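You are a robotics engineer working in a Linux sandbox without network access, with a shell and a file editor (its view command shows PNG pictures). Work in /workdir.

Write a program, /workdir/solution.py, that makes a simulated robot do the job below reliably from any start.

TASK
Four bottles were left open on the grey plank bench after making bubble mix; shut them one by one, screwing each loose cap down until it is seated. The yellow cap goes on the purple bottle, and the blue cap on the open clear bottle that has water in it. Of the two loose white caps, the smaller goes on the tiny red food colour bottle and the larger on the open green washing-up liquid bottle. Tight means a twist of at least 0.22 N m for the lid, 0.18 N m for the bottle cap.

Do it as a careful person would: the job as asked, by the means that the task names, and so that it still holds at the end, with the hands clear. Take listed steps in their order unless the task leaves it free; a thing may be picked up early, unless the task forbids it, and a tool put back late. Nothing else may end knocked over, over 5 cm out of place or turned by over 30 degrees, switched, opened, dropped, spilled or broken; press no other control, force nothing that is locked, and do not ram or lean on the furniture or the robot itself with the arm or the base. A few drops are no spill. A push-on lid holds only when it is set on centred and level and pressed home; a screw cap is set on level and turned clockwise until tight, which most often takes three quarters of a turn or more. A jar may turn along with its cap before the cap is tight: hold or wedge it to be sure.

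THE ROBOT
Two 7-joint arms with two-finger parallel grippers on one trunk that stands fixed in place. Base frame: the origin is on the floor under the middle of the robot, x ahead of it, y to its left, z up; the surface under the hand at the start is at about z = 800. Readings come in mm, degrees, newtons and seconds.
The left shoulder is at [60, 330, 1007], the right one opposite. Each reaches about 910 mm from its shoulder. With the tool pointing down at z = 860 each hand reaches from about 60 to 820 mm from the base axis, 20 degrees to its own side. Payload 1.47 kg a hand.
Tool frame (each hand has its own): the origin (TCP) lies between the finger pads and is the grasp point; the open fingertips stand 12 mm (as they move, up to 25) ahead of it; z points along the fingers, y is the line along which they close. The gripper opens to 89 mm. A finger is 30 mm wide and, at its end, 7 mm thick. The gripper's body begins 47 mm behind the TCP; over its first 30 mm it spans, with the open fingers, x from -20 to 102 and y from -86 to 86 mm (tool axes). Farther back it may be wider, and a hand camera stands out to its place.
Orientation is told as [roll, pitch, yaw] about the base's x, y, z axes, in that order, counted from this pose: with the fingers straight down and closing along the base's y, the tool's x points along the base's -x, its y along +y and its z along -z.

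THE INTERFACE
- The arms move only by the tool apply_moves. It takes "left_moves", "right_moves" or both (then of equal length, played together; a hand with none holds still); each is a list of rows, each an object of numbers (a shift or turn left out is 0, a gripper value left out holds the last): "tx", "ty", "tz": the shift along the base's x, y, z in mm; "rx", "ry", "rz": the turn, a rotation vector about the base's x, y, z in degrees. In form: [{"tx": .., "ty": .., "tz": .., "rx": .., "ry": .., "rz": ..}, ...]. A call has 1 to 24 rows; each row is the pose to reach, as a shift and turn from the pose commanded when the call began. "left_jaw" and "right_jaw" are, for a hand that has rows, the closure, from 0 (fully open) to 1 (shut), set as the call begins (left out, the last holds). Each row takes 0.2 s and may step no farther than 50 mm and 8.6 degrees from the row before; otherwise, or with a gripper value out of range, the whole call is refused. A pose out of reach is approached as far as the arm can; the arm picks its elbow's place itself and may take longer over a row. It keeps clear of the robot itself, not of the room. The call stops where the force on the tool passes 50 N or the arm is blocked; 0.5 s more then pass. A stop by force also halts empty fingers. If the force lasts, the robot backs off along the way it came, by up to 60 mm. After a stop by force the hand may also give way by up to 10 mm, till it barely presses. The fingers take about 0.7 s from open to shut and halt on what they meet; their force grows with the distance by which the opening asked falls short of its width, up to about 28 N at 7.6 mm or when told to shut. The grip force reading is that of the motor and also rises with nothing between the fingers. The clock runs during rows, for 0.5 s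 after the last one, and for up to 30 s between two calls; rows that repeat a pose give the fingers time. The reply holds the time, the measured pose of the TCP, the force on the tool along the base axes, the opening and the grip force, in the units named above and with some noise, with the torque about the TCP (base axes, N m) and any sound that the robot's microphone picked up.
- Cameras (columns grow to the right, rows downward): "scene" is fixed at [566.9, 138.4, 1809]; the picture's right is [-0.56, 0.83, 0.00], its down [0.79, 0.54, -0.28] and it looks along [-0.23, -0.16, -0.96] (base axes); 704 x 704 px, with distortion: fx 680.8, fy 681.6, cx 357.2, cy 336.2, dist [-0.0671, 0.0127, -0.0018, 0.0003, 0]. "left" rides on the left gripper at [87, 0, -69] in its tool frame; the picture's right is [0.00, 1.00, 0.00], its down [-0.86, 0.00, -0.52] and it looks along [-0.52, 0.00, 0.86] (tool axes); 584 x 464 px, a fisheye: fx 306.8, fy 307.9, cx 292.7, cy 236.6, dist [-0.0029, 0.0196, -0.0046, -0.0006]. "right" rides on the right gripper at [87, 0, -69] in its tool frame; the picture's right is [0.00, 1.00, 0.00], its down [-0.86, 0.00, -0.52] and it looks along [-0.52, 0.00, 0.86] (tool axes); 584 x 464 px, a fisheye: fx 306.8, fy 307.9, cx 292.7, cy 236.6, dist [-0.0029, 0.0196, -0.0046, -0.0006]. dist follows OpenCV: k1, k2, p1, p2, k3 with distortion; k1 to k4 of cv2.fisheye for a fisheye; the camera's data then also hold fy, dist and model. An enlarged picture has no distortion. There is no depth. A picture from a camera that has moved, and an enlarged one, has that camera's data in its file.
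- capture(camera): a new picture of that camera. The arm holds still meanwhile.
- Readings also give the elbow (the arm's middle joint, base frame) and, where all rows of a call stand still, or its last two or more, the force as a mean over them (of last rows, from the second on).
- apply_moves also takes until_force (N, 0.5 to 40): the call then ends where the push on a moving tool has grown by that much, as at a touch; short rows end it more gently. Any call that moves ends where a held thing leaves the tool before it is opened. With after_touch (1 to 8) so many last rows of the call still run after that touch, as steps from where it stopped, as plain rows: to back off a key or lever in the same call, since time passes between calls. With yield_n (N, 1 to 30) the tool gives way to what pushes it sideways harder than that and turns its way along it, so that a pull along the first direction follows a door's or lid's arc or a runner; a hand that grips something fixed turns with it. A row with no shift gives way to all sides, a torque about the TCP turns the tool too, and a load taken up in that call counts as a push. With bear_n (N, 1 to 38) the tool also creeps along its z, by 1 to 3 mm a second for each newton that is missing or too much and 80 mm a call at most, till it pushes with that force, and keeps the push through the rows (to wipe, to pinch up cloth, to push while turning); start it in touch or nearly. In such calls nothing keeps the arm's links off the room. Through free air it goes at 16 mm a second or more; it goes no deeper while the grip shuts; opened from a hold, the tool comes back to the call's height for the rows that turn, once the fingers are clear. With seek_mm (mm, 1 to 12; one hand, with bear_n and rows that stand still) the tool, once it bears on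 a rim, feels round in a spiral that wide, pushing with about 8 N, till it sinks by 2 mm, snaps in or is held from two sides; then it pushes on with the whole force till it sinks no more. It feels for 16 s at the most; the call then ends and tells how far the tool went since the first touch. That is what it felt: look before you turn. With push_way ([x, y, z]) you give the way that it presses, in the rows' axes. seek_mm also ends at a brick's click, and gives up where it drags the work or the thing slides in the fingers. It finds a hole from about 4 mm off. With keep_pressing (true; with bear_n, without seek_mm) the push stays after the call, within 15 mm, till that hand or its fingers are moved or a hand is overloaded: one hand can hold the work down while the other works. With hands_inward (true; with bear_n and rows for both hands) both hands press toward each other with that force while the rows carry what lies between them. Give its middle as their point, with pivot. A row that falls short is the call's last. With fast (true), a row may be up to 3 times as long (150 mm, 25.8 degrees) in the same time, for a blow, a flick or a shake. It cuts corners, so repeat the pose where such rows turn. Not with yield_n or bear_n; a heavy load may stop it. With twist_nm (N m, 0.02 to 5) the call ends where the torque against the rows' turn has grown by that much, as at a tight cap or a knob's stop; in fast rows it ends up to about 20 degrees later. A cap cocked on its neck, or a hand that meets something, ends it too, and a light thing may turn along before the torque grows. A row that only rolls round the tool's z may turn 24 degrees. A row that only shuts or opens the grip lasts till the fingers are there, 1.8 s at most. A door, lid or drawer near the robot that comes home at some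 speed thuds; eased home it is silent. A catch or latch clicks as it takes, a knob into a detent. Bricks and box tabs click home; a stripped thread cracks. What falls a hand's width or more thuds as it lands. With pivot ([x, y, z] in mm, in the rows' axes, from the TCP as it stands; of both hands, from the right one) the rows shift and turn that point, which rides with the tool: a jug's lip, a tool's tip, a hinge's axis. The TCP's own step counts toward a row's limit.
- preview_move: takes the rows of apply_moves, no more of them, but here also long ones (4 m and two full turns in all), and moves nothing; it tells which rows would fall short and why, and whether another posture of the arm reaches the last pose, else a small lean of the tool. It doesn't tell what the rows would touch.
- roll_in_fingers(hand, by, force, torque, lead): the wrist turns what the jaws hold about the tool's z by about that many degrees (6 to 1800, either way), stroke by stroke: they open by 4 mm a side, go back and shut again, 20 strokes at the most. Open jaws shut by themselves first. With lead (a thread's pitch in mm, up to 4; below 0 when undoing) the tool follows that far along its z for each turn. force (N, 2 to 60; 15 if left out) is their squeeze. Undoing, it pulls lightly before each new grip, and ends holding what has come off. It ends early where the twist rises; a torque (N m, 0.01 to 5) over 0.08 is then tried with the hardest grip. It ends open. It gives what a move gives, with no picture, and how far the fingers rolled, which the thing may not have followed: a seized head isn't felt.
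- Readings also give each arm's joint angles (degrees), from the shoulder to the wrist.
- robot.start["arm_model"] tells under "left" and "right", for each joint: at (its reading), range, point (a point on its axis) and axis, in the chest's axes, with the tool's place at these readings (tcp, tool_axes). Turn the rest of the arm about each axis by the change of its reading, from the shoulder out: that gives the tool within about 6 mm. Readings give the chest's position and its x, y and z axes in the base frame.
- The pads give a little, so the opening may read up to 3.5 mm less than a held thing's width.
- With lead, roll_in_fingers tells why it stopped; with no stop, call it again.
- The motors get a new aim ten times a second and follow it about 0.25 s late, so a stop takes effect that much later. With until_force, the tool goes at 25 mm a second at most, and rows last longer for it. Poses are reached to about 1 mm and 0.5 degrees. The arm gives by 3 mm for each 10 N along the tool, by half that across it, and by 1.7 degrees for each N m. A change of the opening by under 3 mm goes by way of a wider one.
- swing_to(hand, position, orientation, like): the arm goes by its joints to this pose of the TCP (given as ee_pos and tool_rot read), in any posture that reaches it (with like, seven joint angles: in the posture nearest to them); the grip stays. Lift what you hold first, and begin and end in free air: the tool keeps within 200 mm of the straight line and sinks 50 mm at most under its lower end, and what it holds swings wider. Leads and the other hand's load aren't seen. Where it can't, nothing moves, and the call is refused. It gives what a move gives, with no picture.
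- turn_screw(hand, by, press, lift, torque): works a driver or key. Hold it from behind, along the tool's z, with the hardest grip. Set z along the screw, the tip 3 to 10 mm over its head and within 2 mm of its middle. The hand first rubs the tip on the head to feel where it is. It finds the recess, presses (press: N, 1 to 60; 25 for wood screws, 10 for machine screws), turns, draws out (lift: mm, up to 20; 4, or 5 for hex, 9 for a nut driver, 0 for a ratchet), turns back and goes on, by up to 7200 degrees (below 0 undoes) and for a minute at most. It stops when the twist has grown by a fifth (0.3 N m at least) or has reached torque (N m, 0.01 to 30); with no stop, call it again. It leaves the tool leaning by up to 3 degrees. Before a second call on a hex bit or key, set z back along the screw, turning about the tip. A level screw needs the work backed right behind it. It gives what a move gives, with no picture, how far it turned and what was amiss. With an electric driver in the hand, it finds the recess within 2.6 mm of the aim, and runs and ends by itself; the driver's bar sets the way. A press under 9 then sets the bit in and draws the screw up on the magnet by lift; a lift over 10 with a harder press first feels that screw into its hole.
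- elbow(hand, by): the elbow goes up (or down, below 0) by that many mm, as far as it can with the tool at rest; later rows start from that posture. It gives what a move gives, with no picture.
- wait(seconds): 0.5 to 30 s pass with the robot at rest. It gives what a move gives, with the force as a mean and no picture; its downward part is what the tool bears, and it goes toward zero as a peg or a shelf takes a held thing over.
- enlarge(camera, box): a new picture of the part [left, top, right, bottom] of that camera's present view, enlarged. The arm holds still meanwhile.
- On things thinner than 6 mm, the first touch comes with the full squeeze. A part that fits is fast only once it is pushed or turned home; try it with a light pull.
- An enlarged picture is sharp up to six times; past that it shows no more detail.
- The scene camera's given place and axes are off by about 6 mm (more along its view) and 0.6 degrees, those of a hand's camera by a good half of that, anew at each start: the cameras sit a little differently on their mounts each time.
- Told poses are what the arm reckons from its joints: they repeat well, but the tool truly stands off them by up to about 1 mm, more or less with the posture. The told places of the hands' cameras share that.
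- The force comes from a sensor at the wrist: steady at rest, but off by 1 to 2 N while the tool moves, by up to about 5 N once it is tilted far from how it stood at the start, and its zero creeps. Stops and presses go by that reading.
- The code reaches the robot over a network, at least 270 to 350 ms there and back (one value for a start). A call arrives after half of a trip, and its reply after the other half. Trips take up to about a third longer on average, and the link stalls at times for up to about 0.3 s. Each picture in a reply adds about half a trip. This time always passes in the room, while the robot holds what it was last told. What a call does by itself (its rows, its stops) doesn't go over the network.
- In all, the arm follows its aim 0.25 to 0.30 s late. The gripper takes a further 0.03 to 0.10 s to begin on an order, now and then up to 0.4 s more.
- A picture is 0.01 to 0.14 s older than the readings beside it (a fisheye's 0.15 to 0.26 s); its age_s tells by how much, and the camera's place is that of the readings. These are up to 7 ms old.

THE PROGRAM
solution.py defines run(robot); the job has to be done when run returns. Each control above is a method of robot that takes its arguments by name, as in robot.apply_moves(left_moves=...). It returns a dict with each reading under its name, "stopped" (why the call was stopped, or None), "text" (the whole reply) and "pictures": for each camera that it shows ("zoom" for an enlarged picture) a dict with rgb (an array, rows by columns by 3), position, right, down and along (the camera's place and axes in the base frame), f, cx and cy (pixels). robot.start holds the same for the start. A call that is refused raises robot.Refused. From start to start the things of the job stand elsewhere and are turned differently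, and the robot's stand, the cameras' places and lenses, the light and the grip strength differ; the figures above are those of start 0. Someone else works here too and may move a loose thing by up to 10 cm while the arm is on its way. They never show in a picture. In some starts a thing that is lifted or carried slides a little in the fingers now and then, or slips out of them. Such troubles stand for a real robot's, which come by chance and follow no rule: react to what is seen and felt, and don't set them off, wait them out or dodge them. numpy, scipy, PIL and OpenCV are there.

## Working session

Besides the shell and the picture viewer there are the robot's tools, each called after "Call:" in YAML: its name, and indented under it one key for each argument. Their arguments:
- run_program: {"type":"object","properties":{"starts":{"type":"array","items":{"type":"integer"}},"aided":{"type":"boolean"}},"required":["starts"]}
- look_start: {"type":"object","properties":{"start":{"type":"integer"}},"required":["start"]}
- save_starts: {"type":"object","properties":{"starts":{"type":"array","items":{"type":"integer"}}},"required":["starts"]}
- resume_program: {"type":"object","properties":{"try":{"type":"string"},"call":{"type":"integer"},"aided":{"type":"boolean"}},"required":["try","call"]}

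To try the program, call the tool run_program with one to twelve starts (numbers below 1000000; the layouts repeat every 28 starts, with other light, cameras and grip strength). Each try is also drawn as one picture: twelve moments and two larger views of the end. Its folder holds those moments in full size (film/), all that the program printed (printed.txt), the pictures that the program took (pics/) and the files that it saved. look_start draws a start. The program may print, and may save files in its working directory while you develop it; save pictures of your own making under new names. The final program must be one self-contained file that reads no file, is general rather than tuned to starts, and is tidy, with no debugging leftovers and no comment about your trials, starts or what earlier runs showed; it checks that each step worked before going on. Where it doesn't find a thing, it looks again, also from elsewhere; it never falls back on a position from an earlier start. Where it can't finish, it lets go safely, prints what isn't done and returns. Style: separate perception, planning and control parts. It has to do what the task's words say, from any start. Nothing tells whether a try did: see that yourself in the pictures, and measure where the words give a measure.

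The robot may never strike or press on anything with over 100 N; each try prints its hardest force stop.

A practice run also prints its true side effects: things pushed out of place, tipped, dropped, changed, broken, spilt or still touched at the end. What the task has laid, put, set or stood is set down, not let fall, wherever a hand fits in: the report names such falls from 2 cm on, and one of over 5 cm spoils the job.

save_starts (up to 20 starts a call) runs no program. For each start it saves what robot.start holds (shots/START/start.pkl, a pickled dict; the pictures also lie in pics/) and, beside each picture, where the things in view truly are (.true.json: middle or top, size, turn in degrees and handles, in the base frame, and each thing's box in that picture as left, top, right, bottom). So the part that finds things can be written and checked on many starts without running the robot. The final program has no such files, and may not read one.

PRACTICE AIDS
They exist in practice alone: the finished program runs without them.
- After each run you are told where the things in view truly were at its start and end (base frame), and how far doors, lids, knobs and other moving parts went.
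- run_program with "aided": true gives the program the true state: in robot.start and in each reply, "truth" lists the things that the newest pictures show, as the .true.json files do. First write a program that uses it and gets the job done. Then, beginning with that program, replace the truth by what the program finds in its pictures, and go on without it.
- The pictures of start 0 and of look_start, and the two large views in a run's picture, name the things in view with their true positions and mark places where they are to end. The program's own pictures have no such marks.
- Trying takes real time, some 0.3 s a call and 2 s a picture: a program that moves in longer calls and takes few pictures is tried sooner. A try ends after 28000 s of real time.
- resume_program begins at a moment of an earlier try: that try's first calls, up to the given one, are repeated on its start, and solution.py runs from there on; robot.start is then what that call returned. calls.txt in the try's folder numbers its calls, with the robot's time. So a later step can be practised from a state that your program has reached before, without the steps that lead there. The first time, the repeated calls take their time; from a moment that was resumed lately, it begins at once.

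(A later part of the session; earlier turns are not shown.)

```bash
cd /workdir && cat src/b_perception.py
```

```text
# ======================================================================================
# Perception: finding round things in pictures, and learning how the cameras sit
# ======================================================================================

BENCH_AREA = (np.array([590.0, 0.0]), np.array([330.0, 560.0]))      # middle and half size of a search
NUDGE = 115.0             # someone else may move a thing about this far

# Range of hue (degrees), range of saturation, least brightness.
COLOURS = {
    "purple": ((240, 295), (0.25, 1.0), 0.12),
    "clear": ((195, 250), (0.08, 0.47), 0.2),
    "red": ((335, 375), (0.4, 1.0), 0.1),
    "green": ((62, 135), (0.15, 0.7), 0.18),
    "yellow": ((36, 68), (0.35, 1.0), 0.25),
    "blue": ((182, 228), (0.3, 1.0), 0.3),
    "white": ((-180, 540), (-1.0, 0.3), 0.3),
}
# A pale face also has to stand out from what surrounds it: weights of red, green and blue, and by how much.
PALE = {"white": ((0.33, 0.33, 0.33), 0.4), "clear": ((-1.0, 0.0, 1.0), 0.1)}
SURROUND = 11.0


WHOLE, NEAR_HALF, FAR_HALF = 0, 1, -1


@dataclass(frozen=True)
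class Looks:
    """What shows of a thing from above."""
    circles: tuple        # height and radius of its round edges, and which part of them shows
    patches: tuple        # height, inner and outer radius and colour of its plain faces
    least: float          # the score from which it counts as seen

    @property
    def top(self):
        return self.circles[0][0]


def cap_looks(cap, top, least=0.72):
    outline = (top - 0.7, cap.radius - 0.25, FAR_HALF), (top - cap.height, cap.radius - 0.25, NEAR_HALF)
    return Looks(outline, ((top, 0.0, cap.radius - 3.0, cap.colour),), least)


def looks_of(thing, capped=False):
    if isinstance(thing, Cap):
        return cap_looks(thing, thing.top)
    if capped:
        return cap_looks(thing.cap, thing.top + SEATED_RISE, 0.55)
    circles = tuple((thing.top - depth, radius, WHOLE) for depth, radius in thing.rings)
    body = (thing.top - thing.patch[0], *thing.patch[1:], thing.colour)
    return Looks(circles, (body,), 0.38 if thing.colour == "clear" else 0.5)


def remounted(position, axes, offset):
    """A camera's pose, moved by a shift and a turn along its own axes."""
    return position + axes @ offset[:3], axes @ Rotation.from_rotvec(offset[3:], degrees=True).as_matrix()


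class Picture:
    def __init__(self, camera, data, mounts):
        self.camera, self.data, self.mounts = camera, data, mounts
        self.told = np.array(data["position"]), np.column_stack([data[k] for k in ("right", "down", "along")])
        self.size = np.array(data["rgb"].shape[1::-1])

    @property
    def pose(self):
        return remounted(*self.told, self.mounts[self.camera])

    def pixels(self, points):
        position, axes = self.pose
        x, y, z = np.moveaxis((points - position) @ axes, -1, 0)
        model, k = self.data.get("model"), self.data.get("dist")
        if model == "fisheye":
            r = np.hypot(x, y) + 1e-9
            angle = np.arctan2(r, z)
            bent = angle * np.polyval([*k[::-1], 1.0], angle ** 2) / r
            u, v = x * bent, y * bent
        else:
            u, v = x / np.maximum(z, 1e-3), y / np.maximum(z, 1e-3)
            if model:
                r2 = np.minimum(u * u + v * v, 2.0)
                gain = np.polyval([k[4], k[1], k[0], 1.0], r2)
                u, v = (u * gain + 2 * k[2] * u * v + k[3] * (r2 + 2 * u * u),
                        v * gain + 2 * k[3] * u * v + k[2] * (r2 + 2 * v * v))
        f = self.data["f"]
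        return np.stack([f * u + self.data["cx"], self.data.get("fy", f) * v + self.data["cy"]], -1) - 0.5

    def shows(self, point, border=0.0):
        pixel = self.pixels(point)
        return bool((pixel > border).all() and (pixel < self.size - border).all())

    def fineness(self, point):
        """Pixels to a millimetre at this point."""
        return self.data["f"] / np.linalg.norm(point - self.pose[0])

    def plan_view(self, middle, cells, scale, z):
        """The level plane at height z as seen from above: rows run along x, columns along y."""
        x, y = (m + np.arange(-n, n + 1) / scale for m, n in zip(middle, cells))
        pixels = self.pixels(np.dstack(np.broadcast_arrays(x[:, None], y[None], z))).astype(np.float32)
        excess = self.fineness(at(middle, z)) / scale
        image = self.data["rgb"].astype(np.float32) / 255.0
        if excess > 1.3:
            image = cv2.GaussianBlur(image, (0, 0), 0.4 * excess)
        return cv2.remap(image, pixels[..., 0], pixels[..., 1], cv2.INTER_LINEAR)


def edge_directions(view):
    """For each pixel, twice the angle of its colour edge as a complex number, short where there is none."""
    dx, dy = np.gradient(cv2.GaussianBlur(np.log(view + 0.08), (0, 0), 1.0), axis=(0, 1))
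    return ((dx + 1j * dy) ** 2).sum(2) / ((dx * dx + dy * dy).sum(2) + 0.03 ** 2)


def offsets(reach):
    steps = np.arange(-int(reach) - 3, int(reach) + 4)
    return steps[:, None] + 1j * steps[None]


def roundness(edges, radius, facing):
    """How well the edges around each pixel run along a circle: 1 for a clean one, 0 for straight stripes.

    With a direction in `facing` (a complex number), only that half of the circle counts.
    """
    around = offsets(radius)
    weight = np.exp(-0.5 * ((np.abs(around) - radius) / 0.8) ** 2) * ((around * np.conj(facing)).real >= 0)
    kernel = weight / weight.sum() * np.exp(2j * np.angle(around))
    return cv2.filter2D(edges.real, -1, kernel.real) + cv2.filter2D(edges.imag, -1, kernel.imag)


def ring_mean(values, inner, outer):
    distance = np.abs(offsets(outer))
    ring = ((distance >= inner) & (distance <= outer)).astype(np.float32)
    return cv2.filter2D(values.astype(np.float32), -1, ring / ring.sum())


def colour_match(view, scale, inner, outer, colour):
    """How well a ring around each pixel shows this colour, from 0 to 1."""
    (first, last), (palest, fullest), darkest = COLOURS[colour]
    hue, saturation, brightness = cv2.split(cv2.cvtColor(view, cv2.COLOR_RGB2HSV))
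    fits = ((hue - first) % 360 < last - first) & (saturation > palest) & (saturation <= fullest)
    match = np.clip(ring_mean(fits & (brightness > darkest), inner * scale, outer * scale) / 0.55, 0.0, 1.0)
    if colour in PALE:
        weights, enough = PALE[colour]
        tone = np.log(view + 0.08) @ np.array(weights, np.float32)
        around = ring_mean(tone, (outer + 4.0) * scale, (outer + SURROUND) * scale)
        if inner:
            around = np.maximum(around, ring_mean(tone, 0.0, (inner - 3.0) * scale))
        match *= np.clip((ring_mean(tone, inner * scale, outer * scale) - around) / enough, 0.0, 1.0)
    return match


def likeness(picture, looks, middle, half, scale):
    """A map of how much the picture looks like the thing standing at each place."""
    widest = max([circle[1] for circle in looks.circles] + [patch[2] + SURROUND for patch in looks.patches])
    border = int(widest * scale) + 6
    cells = np.ceil(np.broadcast_to(half, 2) * scale).astype(int) + border
    facing, circles = complex(*(picture.pose[0][:2] - middle)), looks.circles
    if abs(facing) < 1.5 * np.max(half):
        facing, circles = 0j, [circle for circle in circles if circle[2] != NEAR_HALF]
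    edges = {z: edge_directions(picture.plan_view(middle, cells, scale, z)) for z in {c[0] for c in circles}}
    score = np.mean([roundness(edges[z], radius * scale, part * facing) for z, radius, part in circles], 0)
    for z, inner, outer, colour in looks.patches:
        score *= colour_match(picture.plan_view(middle, cells, scale, z), scale, inner, outer, colour)
    return score[border:-border, border:-border]


def peaks(picture, looks, middle, half, scale, count=1):
    """The best places (score, xy) for a thing within a box."""
    score = likeness(picture, looks, middle, half, scale)
    found = []
    for _ in range(count):
        row, column = np.add(np.unravel_index(score[1:-1, 1:-1].argmax(), np.subtract(score.shape, 2)), 1)
        cell = np.array([row, column], float)
        for axis, (a, b, c) in enumerate((score[row - 1:row + 2, column], score[row, column - 1:column + 2])):
            cell[axis] += np.clip(0.5 * (a - c) / min(a - 2 * b + c, -1e-9), -0.5, 0.5)
        found.append((float(score[row, column]), middle + (cell - np.array(score.shape) // 2) / scale))
        cv2.circle(score, (int(column), int(row)), int(25 * scale), -1.0, -1)
    return found


def find_near(picture, looks, xy, within):
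    """The best place (score, xy) for a thing that is expected near xy."""
    scale = float(np.clip(1.5 * picture.fineness(at(xy, looks.top)), 1.2, 5.0))
    if within * scale > 130:
        xy, within = peaks(picture, looks, xy, within, max(1.2, 130 / within))[0][1], 4.0
    return peaks(picture, looks, xy, within, scale)[0]


class Sighting:
    """The middle of a thing's top as one picture shows it."""

    def __init__(self, picture, point, score):
        position, axes = picture.pose
        self.camera, self.told, self.mounts = picture.camera, picture.told, picture.mounts
        self.ray, self.z, self.score = (point - position) @ axes, point[2], score

    @property
    def xy(self):
        position, axes = remounted(*self.told, self.mounts[self.camera])
        ray = axes @ self.ray
        return (position + ray * (self.z - position[2]) / ray[2])[:2]


class Rig:
    """How the cameras really sit, learnt from things that were seen from several places."""

    CAMERAS = ("scene", *SIDES)
    DOUBT = np.array([[6, 6, 12, 0.6, 0.6, 0.6], [3, 3, 3, 0.35, 0.35, 0.35], [3, 3, 3, 0.35, 0.35, 0.35]])

    def __init__(self):
        self.mounts = {camera: np.zeros(6) for camera in self.CAMERAS}
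        self.groups = []

    def learn(self, groups):
        """Take in groups of sightings, each of one thing that stood still, and fit the mounts anew."""
        self.groups += [group for group in groups if len(group) > 1]
        seen = [(number, sighting) for number, group in enumerate(self.groups) for sighting in group]
        if not seen:
            return
        owner, camera = np.array([(number, self.CAMERAS.index(s.camera)) for number, s in seen]).T
        origins, axes, rays, heights = map(np.array, zip(*[(*s.told, s.ray, s.z) for _, s in seen]))
        scatter = np.clip(np.linalg.norm(rays, axis=1), 150.0, 400.0) / 1000.0

        def misfit(values, slack):
            mounts, places = values[:18].reshape(3, 6), values[18:].reshape(-1, 2)
            start = origins + np.einsum("nij,nj->ni", axes, mounts[camera, :3])
            way = np.einsum("nij,nj->ni", axes, Rotation.from_rotvec(mounts[camera, 3:], degrees=True).apply(rays))
            hits = start + way * ((heights - start[:, 2]) / way[:, 2])[:, None]
            error = (hits[:, :2] - places[owner]) / (scatter[:, None] + slack)
            size = (error ** 2).sum(1, keepdims=True) / 4.0 + 1e-9
            return np.concatenate([(error * np.sqrt(np.log1p(size) / size)).ravel(), (mounts / self.DOUBT).ravel()])

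        values = np.concatenate([*self.mounts.values(), *[np.median([s.xy for s in g], 0) for g in self.groups]])
        for slack in (5.0, 1.0, 0.0):
            values = least_squares(misfit, values, args=(slack,), max_nfev=30).x
        self.mounts.update(zip(self.CAMERAS, values[:18].reshape(3, 6)))


class Eyes:
    """Takes pictures and finds things in them."""

    def __init__(self, link):
        self.link, self.rig = link, Rig()

    def picture(self, camera, box=None):
        return Picture(camera, self.link.picture(camera, box), self.rig.mounts)

    def close_up(self, wide, point, reach=45.0):
        half = np.clip(reach * wide.fineness(point), wide.size.max() / 12, wide.size.min() / 2 - 1)
        middle = np.clip(wide.pixels(point), half, wide.size - half)
        return self.picture(wide.camera, [*(middle - half), *(middle + half)])

    @staticmethod
    def spot(picture, looks, xy, within):
        """The thing's sighting if the picture shows it near xy, else None."""
        if not picture.shows(at(xy, looks.top)):
            return None
        score, xy = find_near(picture, looks, xy, within)
        return Sighting(picture, at(xy, looks.top), score) if score > looks.least else None

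    def confirms(self, wide, looks, xy):
        """Whether a thing is still at its place; an enlarged picture settles a doubt."""
        if find_near(wide, looks, xy, 4.0)[0] > 0.75 * looks.least:
            return True
        return find_near(self.close_up(wide, at(xy, looks.top)), looks, xy, 5.0)[0] > 0.6 * looks.least

    def search(self, wide, looks, middle, half):
        """Go through the likeliest places in a box, and make sure of each in an enlarged picture."""
        for score, xy in peaks(wide, looks, middle, half, 1.0, 3):
            if score > 0.6 * looks.least and wide.shows(at(xy, looks.top)):
                sighting = self.spot(self.close_up(wide, at(xy, looks.top)), looks, xy, 6.0)
                if sighting:
                    return sighting
        return None
```

```bash
cd /workdir && cat src/c_planning.py
```

```text
# ======================================================================================
# Planning: arm model, clearances, and the choice of grips
# ======================================================================================

FULL_OPENING = 89.0
TRAVEL_Z = 1045.0         # a hand pointing down clears every bottle at this height
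SWING_Z = 1110.0          # height at which an arm changes its posture
CAP_GRIP = 13.0           # the TCP stands this far above the top of a gripped cap
SEAT_RISE = 7.0           # a cap that is set on stands this far above the mouth
LOOK_RISE = 82.0          # from this far above a mouth, the hand's camera sees it past the held cap
CARRY_LIFT = 6.0          # a bottle is carried this far above the bench
TWIST_LIMIT = 150.0       # a hand pointing down turns this far from facing away from its shoulder
MARGIN = 8.0              # least clearance that a plan keeps


def beads(start, end, radius):
    """Spheres (x, y, z, r) that fill a capsule."""
    start, end = np.asarray(start, float), np.asarray(end, float)
    count = int(np.ceil(np.linalg.norm(end - start) / radius)) + 1
    return np.column_stack([np.linspace(start, end, count), np.full(count, radius)])


def fingertip(opening):
    """How far the fingertips stand ahead of the TCP."""
    return float(np.interp(opening, [30, 60, 89], [25, 21, 12]))


def hand_shape(opening):
    """The hand as spheres in the tool frame."""
    pad, tip = opening / 2, fingertip(opening)
    knuckle_y, knuckle_z = np.interp(opening, [30, 60, 89], [58, 69, 78]), tip - 75
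    parts = [beads([0, -29, -70], [0, 29, -70], 23), beads([8, -29, -70], [8, 29, -70], 23),
             beads([2, -22, -105], [2, 22, -105], 31), beads([0, -9, -135], [0, 9, -135], 37),
             beads([0, 0, -150], [0, 0, -225], 39), beads([0, -44, -163], [0, 44, -163], 12),
             beads([91, -9, -83], [91, 9, -83], 17), beads([80, 0, -95], [38, 0, -119], 8)]
    for y in (-1, 1):
        parts += [beads([x, y * (pad + 4), tip - 4], [x, y * (pad + 4), tip - 38], 5) for x in (-10, 10)]
        parts += [beads([0, y * (pad + 7), tip - 14], [0, y * (pad + 10), tip - 46], 8),
                  beads([0, y * (pad + 10), tip - 46], [0, y * knuckle_y, knuckle_z], 9),
                  beads([0, y * knuckle_y, knuckle_z], [0, y * 45, -82], 9),
                  beads([-9, y * 40, -58], [17, y * 40, -58], 11),
                  beads([-47, y * 9, -90], [-47, y * 9, -109], 11)]
    return np.vstack(parts)


def placed(shape, position, axes):
    """Spheres of the tool frame, moved to one or many tool positions."""
    centres = shape[:, :3] @ axes.T + np.asarray(position, float)[..., None, :]
    radii = np.broadcast_to(shape[:, 3:], centres.shape[:-1] + (1,))
    return np.concatenate([centres, radii], -1)


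def gap_between(a, b):
    """Least gap between two sets of spheres."""
    a, b = a.reshape(-1, 4), b.reshape(-1, 4)
    distance = np.linalg.norm(a[:, None, :3] - b[None, :, :3], axis=2)
    return float((distance - a[:, None, 3] - b[None, :, 3]).min())


def columns_of(thing, xy):
    """A thing as upright cylinders (x, y, radius, top)."""
    if isinstance(thing, Cap):
        return [(*xy, thing.radius, thing.top)]
    neck = thing.cap.radius
    return [(*xy, thing.radius, BENCH + thing.shoulder),
            (*xy, (thing.radius + neck) / 2 + 2, thing.top - 21.0),
            (*xy, neck, thing.top + SEAT_RISE)]


def gap_to_columns(spheres, columns):
    """Least gap from each set of spheres (last two axes) to the cylinders."""
    if not len(columns):
        return np.full(spheres.shape[:-2], np.inf)
    s = spheres[..., None, :]
    out = np.hypot(s[..., 0] - columns[:, 0], s[..., 1] - columns[:, 1]) - columns[:, 2]
    over = s[..., 2] - columns[:, 3]
    distance = np.hypot(np.maximum(out, 0), np.maximum(over, 0)) + np.minimum(np.maximum(out, over), 0)
    return (distance - s[..., 3]).min((-1, -2))


def line(start, end, step=15.0):
    start, end = np.asarray(start, float), np.asarray(end, float)
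    return np.linspace(start, end, int(np.ceil(np.linalg.norm(end - start) / step)) + 1)


def waypoints(stops, step):
    return np.vstack([stops[:1]] + [line(a, b, step)[1:] for a, b in zip(stops, stops[1:])])


def in_sight(eye, point, radius, spheres, columns):
    """Whether nothing stands between a camera and a round face."""
    path = line(point, eye, 12.0)
    cone = np.column_stack([path, np.linspace(radius, 0.0, len(path))])[1:-4]
    return gap_between(cone, spheres) > 0 and gap_to_columns(cone, columns) > 0


class Arm:
    """Kinematics of one arm, from the robot's own model."""

    def __init__(self, start, side):
        model, chest = start["arm_model"][side], np.array(start["chest axes"]).T
        origin = np.array(start["chest position"])
        self.home = np.array(model["at"])
        self.limits = np.array(model["range"]) + [8.0, -8.0]
        self.points = np.array(model["point"]) @ chest.T + origin
        self.axes = np.array(model["axis"]) @ chest.T
        self.axes /= np.linalg.norm(self.axes, axis=1, keepdims=True)
        self.tcp = chest @ np.array(model["tcp"]) + origin
        self.tool = chest @ np.array(model["tool_axes"]).T
        self.shoulder = self.points[0]
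        self.sense = np.sign(self.axes[0, 2])

    def forward(self, joints):
        """Tool positions and axes, joint points and joint axes for rows of joint angles."""
        turn, shift = np.tile(np.eye(3), (len(joints), 1, 1)), np.zeros((len(joints), 3))
        points, axes = [], []
        for point, axis, angle in zip(self.points, self.axes, (joints - self.home).T):
            points.append(turn @ point + shift)
            axes.append(turn @ axis)
            turn = turn @ Rotation.from_rotvec(np.radians(angle)[:, None] * axis).as_matrix()
            shift = points[-1] - turn @ point
        return turn @ self.tcp + shift, turn @ self.tool, np.stack(points, 1), np.stack(axes, 1)

    def inverse(self, positions, axes, seeds):
        """Elbow-up joint angles for rows of tool poses, and which of them were reached."""
        count = max(len(np.atleast_2d(positions)), len(np.atleast_2d(seeds)))
        joints = np.array(np.broadcast_to(seeds, (count, 7)), float)
        joints[:, 2] = 0.0
        free, lever = [0, 1, 3, 4, 5, 6], 200.0
        for _ in range(30):
            tcp, tool, points, spins = self.forward(joints)
            turn = Rotation.from_matrix(axes @ tool.transpose(0, 2, 1)).as_rotvec()
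            error = np.hstack([positions - tcp, lever * turn])
            reached = np.linalg.norm(error, axis=1) < 0.5
            if reached.all():
                break
            jacobian = np.concatenate([np.cross(spins, tcp[:, None] - points), lever * spins], 2)[:, free]
            normal = jacobian @ jacobian.transpose(0, 2, 1) + 100.0 * np.eye(6)
            step = np.degrees(np.linalg.solve(normal, jacobian @ error[..., None])[..., 0])
            joints[:, free] += step / np.maximum(1.0, np.abs(step).max(1, keepdims=True) / 25.0)
            joints = np.clip(joints, *self.limits.T)
        return joints, reached & (joints[:, 3] > 42.0)

    def bearing(self, xy):
        return heading_of(np.asarray(xy)[:2] - self.shoulder[:2])

    def pointing_down(self, position, heading):
        """Joint angles with the wrist in its plain posture, or None out of reach."""
        bearing = self.bearing(position)
        twist = wrap(heading - bearing)
        seed = [self.sense * bearing, 15, 0, 95, 0, 70, -self.sense * twist]
        joints, reached = self.inverse(position, tool_axes(heading), seed)
        return joints[0] if reached[0] and abs(twist) <= TWIST_LIMIT else None

    def from_the_side(self, position, axes):
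        """The postures that reach a pose with the tool nearly level."""
        swivel = self.sense * self.bearing(position - 250.0 * axes[:, 2])
        seeds = [[swivel, 30, 0, 95, roll, 60, spin] for roll in (-120, 120) for spin in (-100, 0, 100)]
        joints, reached = self.inverse(position, axes, seeds)
        found = joints[reached & (joints[:, 5] > 20.0)]
        return found[np.unique(np.sign(found[:, 4]), return_index=True)[1]]

    def links(self, joints):
        """The arm from its shoulder to its wrist as spheres, for rows of joint angles."""
        tcp, tool, points, _ = self.forward(np.atleast_2d(joints))
        stops = [points[:, 1], points[:, 3], points[:, 5], tcp - 255.0 * tool[:, :, 2]]
        parts = []
        for start, end, radii in zip(stops, stops[1:], ([65] * 6, [65] * 3 + [58] * 5, [58, 52, 46])):
            share = np.linspace(0, 1, len(radii))[:, None]
            centres = start[:, None] * (1 - share) + end[:, None] * share
            parts.append(np.dstack([centres, np.broadcast_to(radii, centres.shape[:2])]))
        return np.concatenate(parts, 1)


@dataclass
class SideGrip:
    """How a hand takes a bottle from the side."""
    bottle: Bottle
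    heading: float

    def __post_init__(self):
        small = self.bottle.shoulder < 60.0
        self.axes = tool_axes(self.heading, 16.5 if small else 15.0)
        self.depth = 14.0 if small else 8.0
        self.height = BENCH + (36.0 if small else 46.0)
        self.opening = min(FULL_OPENING, 2 * self.bottle.radius + 26.0)
        hand = placed(hand_shape(2 * self.bottle.radius), self.position([0.0, 0.0]), self.axes)
        self.load = np.vstack([hand, [0.0, 0.0, BENCH, self.bottle.radius + 3.0]])

    def position(self, xy):
        return at(xy, self.height) - self.depth * self.axes[:, 2]

    def stand_off(self, xy):
        """Where the open hand waits, with its fingertips short of the bottle."""
        back = self.bottle.radius + fingertip(self.opening) - self.depth + 8.0
        return self.position(xy) - back * self.axes[:, 2]

    def overhead(self, xy):
        return at(self.stand_off(xy), SWING_Z)

    def loaded(self, xy):
        """The hand, and last the foot of the bottle in it, as spheres."""
        return self.load + [xy[0], xy[1], 0.0, 0.0]

    def way_in(self, xy, step):
        return waypoints([self.overhead(xy), self.stand_off(xy), self.position(xy)], step)

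    def swept(self, xy):
        """The room that the open hand takes up on its way in, as spheres."""
        return placed(hand_shape(self.opening), self.way_in(xy, 15.0), self.axes).reshape(-1, 4)


@dataclass
class HoldPlan:
    holder: str
    grip: SideGrip
    route: list               # places of the bottle, from where it stands to where it is wanted
    posture: np.ndarray       # joint angles above the stand-off place
    joints: np.ndarray        # joint angles at the end of the route
    body: np.ndarray          # the holding arm and hand there, as spheres
    stroke: tuple = None      # headings of the capping hand at the begin and the end of a stroke


@dataclass
class PickPlan:
    heading: float
    opening: float


class Planner:
    """Chooses grips and places that keep both arms clear of everything on the bench."""

    def __init__(self, start):
        self.arms = {side: Arm(start, side) for side in SIDES}
        self.known = np.zeros((0, 2))
        self.front = None
        self.bounds = np.zeros((0, 3))
        self.fence = []

    def rest(self, side):
        """A place beside the work where a hand hides nothing from the scene camera."""
        shoulder = self.arms[side].shoulder
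        return np.array([shoulder[0] + 290.0, shoulder[1] * 1.45, SWING_Z])

    def waiting_place(self, side):
        """Where a hand waits with a cap: beside the work, but over the bench."""
        return np.array([self.front + 70.0, self.rest(side)[1], TRAVEL_Z])

    def learn(self, places):
        """Take the bench as clear among and beside the things of the job, and fence off what lies behind."""
        self.known = np.vstack([self.known, *places.values()])
        self.front = self.front or float(np.median(np.sort(self.known[:, 0])[:len(CAPS)]))
        behind = self.known[self.known[:, 0] > self.front]
        hull = ConvexHull(np.vstack([behind, [[self.front, -1100.0], [self.front, 1100.0]]]))
        self.bounds = hull.equations
        posts = [xy + 115.0 * bound[:2] for ends, bound in zip(hull.points[hull.simplices], self.bounds)
                 if bound[0] > 0 for xy in line(*ends, 70.0)]
        self.fence = [(*xy, 40.0, BENCH + 170.0) for xy in posts
                      if abs(xy[1]) < 750.0 and np.linalg.norm(self.known - xy, axis=1).min() > 185.0]

    def obstacles(self, places, without=()):
        columns = [c for thing, xy in places.items() if thing not in without for c in columns_of(thing, xy)]
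        return np.array(columns + self.fence).reshape(-1, 4)

    # ---- caps --------------------------------------------------------------------------

    def pick(self, side, cap, places):
        """The roomiest way for this hand to take a cap from the bench or set it there, or None."""
        arm, xy, opening = self.arms[side], places[cap], 2 * cap.radius + 20.0
        low = at(xy, cap.top + CAP_GRIP)
        columns, shape, options = self.obstacles(places, without=(cap,)), hand_shape(opening), []
        for twist in np.arange(-TWIST_LIMIT, TWIST_LIMIT + 1, 10.0):
            heading = arm.bearing(xy) + twist
            gap = gap_to_columns(placed(shape, line(low, at(xy, TRAVEL_Z), 20.0), tool_axes(heading)), columns).min()
            if gap > MARGIN:
                options.append((min(gap, 30.0) - 0.02 * abs(twist), heading))
        if not options:
            return None
        heading = max(options)[1]
        postures = [arm.pointing_down(p, heading) for p in (low, at(xy, TRAVEL_Z))]
        if any(q is None for q in postures) or gap_to_columns(arm.links(postures[0]), columns) < MARGIN:
            return None
        return PickPlan(heading, opening)

    def spot_for(self, cap, places, near, sides):
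        """The free place nearest to `near` at which all these hands get at the cap, or None."""
        columns = self.obstacles(places, without=(cap,))
        spots = [np.array([self.front + back, y]) for back in (0.0, 40.0, 80.0)
                 for y in np.arange(self.known[:, 1].min() - 40.0, self.known[:, 1].max() + 41.0, 35.0)]
        for xy in sorted(spots, key=lambda xy: np.linalg.norm(xy - near)):
            if (gap_to_columns(np.array([[*xy, BENCH, 45.0]]), columns) > 0
                    and all(self.pick(side, cap, {**places, cap: xy}) for side in sides)):
                return xy
        return None

    # ---- bottles -----------------------------------------------------------------------

    def capping(self, bottle, places):
        """How to hold a bottle where the other hand can turn its cap, or None."""
        cap = bottle.cap
        relay = {side: cap in places and not self.pick(other(side), cap, places) for side in SIDES}
        if all(relay.values()):
            return None

        def drawback(holder, goal):
            reach = np.linalg.norm(goal - self.arms[other(holder)].shoulder[:2])
            return 120.0 * relay[holder] + 0.7 * max(0.0, reach - 630.0) if reach < 700.0 else None

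        columns = self.obstacles(places, without=(bottle, cap))
        for hold in self.holds(bottle, places[bottle], columns, drawback):
            hold.stroke = self.stroke(hold, columns)
            if hold.stroke:
                return hold
        return None

    def making_room(self, bottle, places):
        """How to move a neighbour aside so that a bottle can be capped, or None."""
        wanted = [places[thing] for thing in (bottle, bottle.cap) if thing in places]
        neighbours = [thing for thing in places if thing in BOTTLES and thing != bottle]
        for neighbour in sorted(neighbours, key=lambda thing: np.linalg.norm(wanted - places[thing], axis=1).min()):
            plan = self.capping(bottle, {thing: xy for thing, xy in places.items() if thing != neighbour})
            if plan is None:
                continue
            needed = np.vstack([plan.grip.swept(plan.route[0]), plan.body,
                                *map(plan.grip.loaded, waypoints(plan.route, 40.0)),
                                *[[*xy, BENCH + 50.0, 60.0] for xy in (*wanted, plan.route[-1])]])

            def drawback(_, goal):
                gap = gap_to_columns(needed, np.array(columns_of(neighbour, goal)))
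                return 3.0 * max(0.0, 50.0 - gap) if gap > 3 * MARGIN else None

            columns = self.obstacles(places, without=(neighbour,))
            for hold in islice(self.moves(neighbour, places[neighbour], columns, drawback), 6):
                if self.capping(bottle, {**places, neighbour: hold.route[-1]}):
                    return hold
        return None

    def putting_back(self, bottle, places, home):
        """How to carry a bottle to where it belongs, or None."""
        def drawback(_, goal):
            distance = np.linalg.norm(goal - home)
            return 5.0 * distance if distance < 30.0 else None

        return next(self.moves(bottle, places[bottle], self.obstacles(places, without=(bottle,)), drawback), None)

    def moves(self, bottle, xy, columns, drawback):
        """Those holds after which the hand can let go at the end of the route."""
        for hold in self.holds(bottle, xy, columns, drawback):
            grip, goal = hold.grip, hold.route[-1]
            if (gap_to_columns(grip.swept(goal), columns) > MARGIN + 4.0
                    and self.follow(hold.holder, grip.way_in(goal, 40.0), grip.axes, hold.joints, columns) is not None):
                yield hold

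    def holds(self, bottle, xy, columns, drawback):
        """Ways to take a bottle and carry it, the cheapest first.

        `drawback` gives the extra cost of bringing it to a place with a hand, or None where that is of no use.
        """
        options = []
        for grip, gap in self.grips(bottle, xy, columns):
            for route, length, room in self.routes(grip, xy, columns):
                for holder in SIDES:
                    extra = drawback(holder, route[-1])
                    if extra is not None:
                        slant = abs(grip.heading - self.arms[holder].bearing(xy))
                        cost = length + 40.0 * (length > 0) + 0.5 * slant + 8.0 * max(0.0, 28.0 - min(gap, room))
                        options.append((cost + extra, holder, grip, route))
        return self.reachable(options, columns)

    @staticmethod
    def grips(bottle, xy, columns):
        """The side grips that the open hand has room for, each with its least gap."""
        for heading in np.arange(-96.0, 97.0, 6.0):
            grip = SideGrip(bottle, heading)
            gap = gap_to_columns(grip.swept(xy), columns)
            if gap > MARGIN:
                yield grip, gap

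    def routes(self, grip, xy, columns):
        """Free ways (stops, length, least gap) to carry a bottle without turning the hand."""
        pitch, cells = 25.0, 12
        ahead, aside = direction(grip.heading)[:2], direction(grip.heading + 90.0)[:2]
        steps = pitch * np.arange(-cells, cells + 1)
        grid = xy + steps[:, None, None] * ahead + steps[None, :, None] * aside
        allowed = (grid @ self.bounds[:, :2].T + self.bounds[:, 2]).max(2) < 20.0
        room = np.full(allowed.shape, -1.0)
        room[allowed] = [gap_to_columns(grip.loaded(place), columns) for place in grid[allowed]]
        middle = np.array([cells, cells])
        yield [xy], 0.0, np.inf
        least = min(MARGIN + 4.0, room[cells, cells])
        for goal in np.argwhere(room > 2 * MARGIN):
            for corners in ([], [[goal[0], cells]], [[cells, goal[1]]]):
                stops = np.array([middle, *corners, goal])
                lengths = np.linalg.norm(np.diff(stops, axis=0), axis=1)
                gap = room[tuple(np.rint(waypoints(stops, 0.5)).astype(int).T)].min()
                if lengths.all() and gap >= least:
                    yield list(grid[tuple(stops.T)]), pitch * lengths.sum(), gap
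                    break

    def reachable(self, options, columns):
        """Those options (cost, hand, grip, route) that the arm can follow, the cheapest first."""
        postures = {}
        for _, holder, grip, route in sorted(options, key=lambda option: option[0]):
            key = holder, grip.heading
            if key not in postures:
                postures[key] = self.postures(holder, grip, route[0], columns)
            if postures[key] is None:
                continue
            above, gripping = postures[key]
            path = np.array([grip.position(place) for place in waypoints(route, 40.0)])
            joints = self.follow(holder, path, grip.axes, gripping, columns)
            if joints is not None:
                body = np.vstack([self.arms[holder].links(joints[-1])[0], grip.loaded(route[-1])[:-1]])
                yield HoldPlan(holder, grip, route, above, joints[-1], body)

    def follow(self, side, positions, axes, seed, columns):
        """Joint angles along a path if the arm's links stay clear all the way, else None."""
        arm = self.arms[side]
        joints, reached = arm.inverse(positions, axes, seed)
        if not reached.all() or (joints[:, 5] < 15.0).any() or np.abs(np.diff(joints, axis=0)).max(initial=0) > 30:
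            return None
        links = arm.links(joints)
        above_bench = (links[..., 2] - links[..., 3]).min() - BENCH
        idle = self.arms[other(side)].shoulder
        trunk = np.array([[idle[0], idle[1], 80.0, idle[2] + 300.0], [-100.0, 0.0, 60.0, 2500.0]])
        gap = min(above_bench, gap_to_columns(links, np.vstack([columns, trunk])).min())
        return joints if gap > 2 * MARGIN else None

    def postures(self, side, grip, xy, columns):
        """Joint angles above the bottle and at the grip, or None."""
        for seed in self.arms[side].from_the_side(grip.position(xy), grip.axes):
            joints = self.follow(side, grip.way_in(xy, 40.0), grip.axes, seed, columns)
            if joints is not None:
                return joints[0], joints[-1]
        return None

    def stroke(self, hold, columns):
        """The widest clockwise stroke that the capping hand has room for, or None."""
        bottle, xy, side = hold.grip.bottle, hold.route[-1], other(hold.holder)
        arm, seat = self.arms[side], at(xy, bottle.top + SEAT_RISE + CAP_GRIP)
        bearing = arm.bearing(xy)
        postures = [arm.pointing_down(p, bearing) for p in (seat, at(xy, max(bottle.top + LOOK_RISE, TRAVEL_Z)))]
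        if any(q is None for q in postures) or gap_between(arm.links(np.array(postures)), hold.body) < 3 * MARGIN:
            return None
        shape, best, run = hand_shape(2 * bottle.cap.radius + 10.0), [], []
        for heading in bearing + np.arange(TWIST_LIMIT, -TWIST_LIMIT - 1, -10.0):
            hand = placed(shape, line(seat - 4.0 * UP, at(xy, TRAVEL_Z), 25.0), tool_axes(heading))
            free = (gap_to_columns(hand, columns).min() > MARGIN and gap_between(hand[0], hold.body) > 4.0
                    and gap_between(hand[0], hold.body[hold.body[:, 3] > 40.0]) > 2 * MARGIN)
            run = run + [heading] if free else []
            best = max(best, run, key=len)
        if len(best) < 6:
            return None
        spare = max(0, len(best) - 19) // 2
        return best[spare], best[-1 - spare]
```

```bash
cd /workdir && cat src/d_motion.py; cat dev/z_log.py; cat dev/build.sh
```

```text
# ======================================================================================
# Control: moving one hand
# ======================================================================================

LEVEL = np.diag([-1.0, 1.0, -1.0])      # the tool's axes at orientation [0, 0, 0]
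ROW_KEYS = ("tx", "ty", "tz", "rx", "ry", "rz")
MAX_ROWS = 24


def note(*words):
    pass


class Link:
    """The robot, with its newest readings."""

    def __init__(self, robot):
        self.robot = robot
        self.readings = robot.start

    def call(self, name, **arguments):
        try:
            reply = getattr(self.robot, name)(**arguments)
        except self.robot.Refused as refusal:
            raise Setback(f"{name} was refused: {refusal}") from None
        if "t" in reply:
            self.readings = reply
        return reply

    def picture(self, camera, box=None):
        if box is None:
            return self.call("capture", camera=camera)["pictures"][camera]
        return self.call("enlarge", camera=camera, box=[int(v) for v in box])["pictures"]["zoom"]


class Hand:
    """One hand.  Moves are reckoned from the commanded pose, which is steadier than the measured one."""

    def __init__(self, link, side, arm):
        self.link, self.side, self.arm = link, side, arm
        self.take_stock()

    def take_stock(self):
        self.aim, self.aim_axes, self.arrivals = self.position, self.axes, 1

    def reading(self, name):
        return np.array(self.link.readings[f"{self.side}_{name}"])

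    @property
    def position(self):
        return self.reading("ee_pos")

    @property
    def axes(self):
        return Rotation.from_euler("xyz", self.reading("tool_rot"), degrees=True).as_matrix() @ LEVEL

    @property
    def opening(self):
        return float(self.reading("width"))

    @property
    def torque(self):
        return self.reading("ft_torque")

    @property
    def heading(self):
        """The way the hand faces, counted so that no turn crosses the wrist's limit."""
        return self.unwound(heading_of(self.aim_axes[:, 0] + self.aim_axes[:, 2]), self.aim)

    @property
    def body(self):
        """The arm and the hand as spheres."""
        hand = placed(hand_shape(self.opening), self.position, self.axes)
        return np.vstack([self.arm.links(self.reading("joint angles"))[0], hand])

    def unwound(self, heading, position):
        bearing = self.arm.bearing(position)
        return bearing + wrap(heading - bearing)

    def play(self, rows, opening=None, **options):
        """Run rows (shift and turn); returns why the robot stopped them, if it did."""
        rows = np.array(rows, float)
        options[f"{self.side}_moves"] = [dict(zip(ROW_KEYS, row)) for row in rows.tolist()]
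        if opening is not None:
            options[f"{self.side}_jaw"] = float(np.clip(1.0 - opening / FULL_OPENING, 0.0, 1.0))
        stopped = self.link.call("apply_moves", **options)["stopped"]
        self.aim = self.aim + rows[-1, :3]
        self.aim_axes = Rotation.from_rotvec(rows[-1, 3:], degrees=True).as_matrix() @ self.aim_axes
        if stopped or "bear_n" in options:
            self.take_stock()
        return stopped

    def shift(self, offset, turn=(0.0, 0.0, 0.0), step=45.0, settle=1, **options):
        """A straight move, in as many calls as it needs; returns why the robot stopped, if it did."""
        whole = np.concatenate([offset, turn])
        turn_step = 20.0 if options.get("fast") else 8.0
        count = int(max(1, np.ceil(np.linalg.norm(offset) / step), np.ceil(np.linalg.norm(turn) / turn_step)))
        shares = np.minimum(np.arange(count + settle + 1) / count, 1.0)
        for first in range(0, len(shares) - 1, MAX_ROWS - 2):
            part = shares[first + 1:first + MAX_ROWS - 1] - shares[first]
            stopped = self.play(part[:, None] * whole, **options)
            if stopped:
                return stopped
        return None

    def go(self, position, axes=None, **options):
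        """Move straight through free air and check the arrival."""
        for attempt in range(3):
            turn = Rotation.from_matrix((self.aim_axes if axes is None else axes) @ self.aim_axes.T)
            stopped = self.shift(position - self.aim, turn.as_rotvec(degrees=True), **options)
            if stopped:
                raise Setback(f"the {self.side} hand was stopped: {stopped}")
            turn = Rotation.from_matrix(self.aim_axes @ self.axes.T)
            if np.linalg.norm(position - self.position) < 3.0 and turn.magnitude() < np.radians(1.5):
                self.arrivals = min(self.arrivals + 1, 5)
                self.aim = self.aim + (self.position - self.aim) / self.arrivals
                return
            note("off", position - self.position, round(np.degrees(turn.magnitude()), 1))
            if attempt:
                self.take_stock()
        raise Setback(f"the {self.side} hand does not get to {np.round(position)}")

    def face(self, position, heading, **options):
        """Go to a pose with the fingers pointing down, turning the way that the wrist allows."""
        turn = self.unwound(heading, position) - self.heading
        if abs(turn) > 170.0:
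            share = 1.0 - 90.0 / abs(turn)
            stopped = self.shift(share * (position - self.aim), share * turn * UP, settle=0, fast=True, **options)
            if stopped:
                raise Setback(f"the {self.side} hand was stopped: {stopped}")
        self.go(position, tool_axes(heading), fast=abs(turn) > 30.0, **options)

    def rise(self, z):
        if self.aim[2] < z - 1.0:
            self.go(at(self.aim, z))

    def touch_down(self, position, force):
        """Lower the hand toward a place; returns whether it met something on the way."""
        return bool(self.shift(position - self.aim, step=5.0, settle=0, until_force=force))

    def swing(self, position, axes, posture):
        """Change the arm's posture, high above the bench."""
        orientation = Rotation.from_matrix(axes @ LEVEL.T).as_euler("xyz", degrees=True)
        reply = self.link.call("swing_to", hand=self.side, position=position.tolist(),
                               orientation=orientation.tolist(), like=posture.tolist())
        self.take_stock()
        if reply["stopped"] or np.linalg.norm(position - self.position) > 15.0:
            raise Setback(f"the {self.side} arm did not swing to {np.round(position)}")

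    def open_to(self, opening):
        self.play([np.zeros(6)], opening)
        return self.opening

# ---------------- development logging (not part of the final program) ----------------
np.set_printoptions(precision=1, suppress=True, linewidth=250)
_NAMES = {'food colour bottle': 2, 'washing-up liquid bottle': 3, 'empty plastic bottle': 1, 'bubble mix bottle': 0}
_T, _IDS, _NOW, _H = {}, {}, [0.0, 0], []
def _parse(things):
    for t in things or []:
        k = _IDS.get(t.get('id'))
        if k is None:
            if t['name'] in _NAMES: k = BOTTLES[_NAMES[t['name']]]
            elif t['name'] == 'bottle cap': k = CAPS[1]
            elif t['name'] == 'lid': k = {36: CAPS[0], 24: CAPS[2], 32: CAPS[3]}.get(round(sorted(t['size'])[1]))
            if k is not None and t.get('id'): _IDS[t['id']] = k
        if k is not None:
            if k in _T and _H and np.linalg.norm(np.subtract(t['centre'], _T[k]['centre'])) > 12 and min(np.linalg.norm(np.subtract(t['centre'], h)) for h in _H) > 60:
                note('JUMP', k.name, _T[k]['centre'], t['centre'], t.get('tilt'), 'hands', _H)
            _T[k] = t
def note(*words):
    out = []
    for w in words:
        if isinstance(w, (Cap, Bottle)):
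            t = _T.get(w)
            out.append(f"<{w.colour[:3]} {np.array(t['centre'])} y{t.get('yaw')} t{t.get('tilt')}>" if t else '')
        else:
            out.append(str(w).replace('array', '').replace('np.float64', '').replace('  ', ' '))
    print(f"[{_NOW[1]} {_NOW[0]:.0f}s]", *out)
_call = Link.call
def _logged(self, name, **arguments):
    reply = _call(self, name, **arguments)
    if 't' in reply: _H[:] = [reply['left_ee_pos'], reply['right_ee_pos']]
    _NOW[0] = reply.get('t', _NOW[0]); _NOW[1] += 1; _parse(reply.get('truth'))
    if reply.get('heard'): note('HEARD', reply['heard'])
    if reply.get('stopped') and not ((arguments.get('until_force') or arguments.get('twist_nm')) and 'left the' not in reply['stopped']): note('STOPPED', name, reply['stopped'])
    return reply
Link.call = _logged
#!/bin/bash
cd /workdir; cat src/[a-e]_*.py > solution.py; [ "$1" = final ] || cat dev/z_log.py >> solution.py; python -c "import ast;ast.parse(open('solution.py').read())"
```

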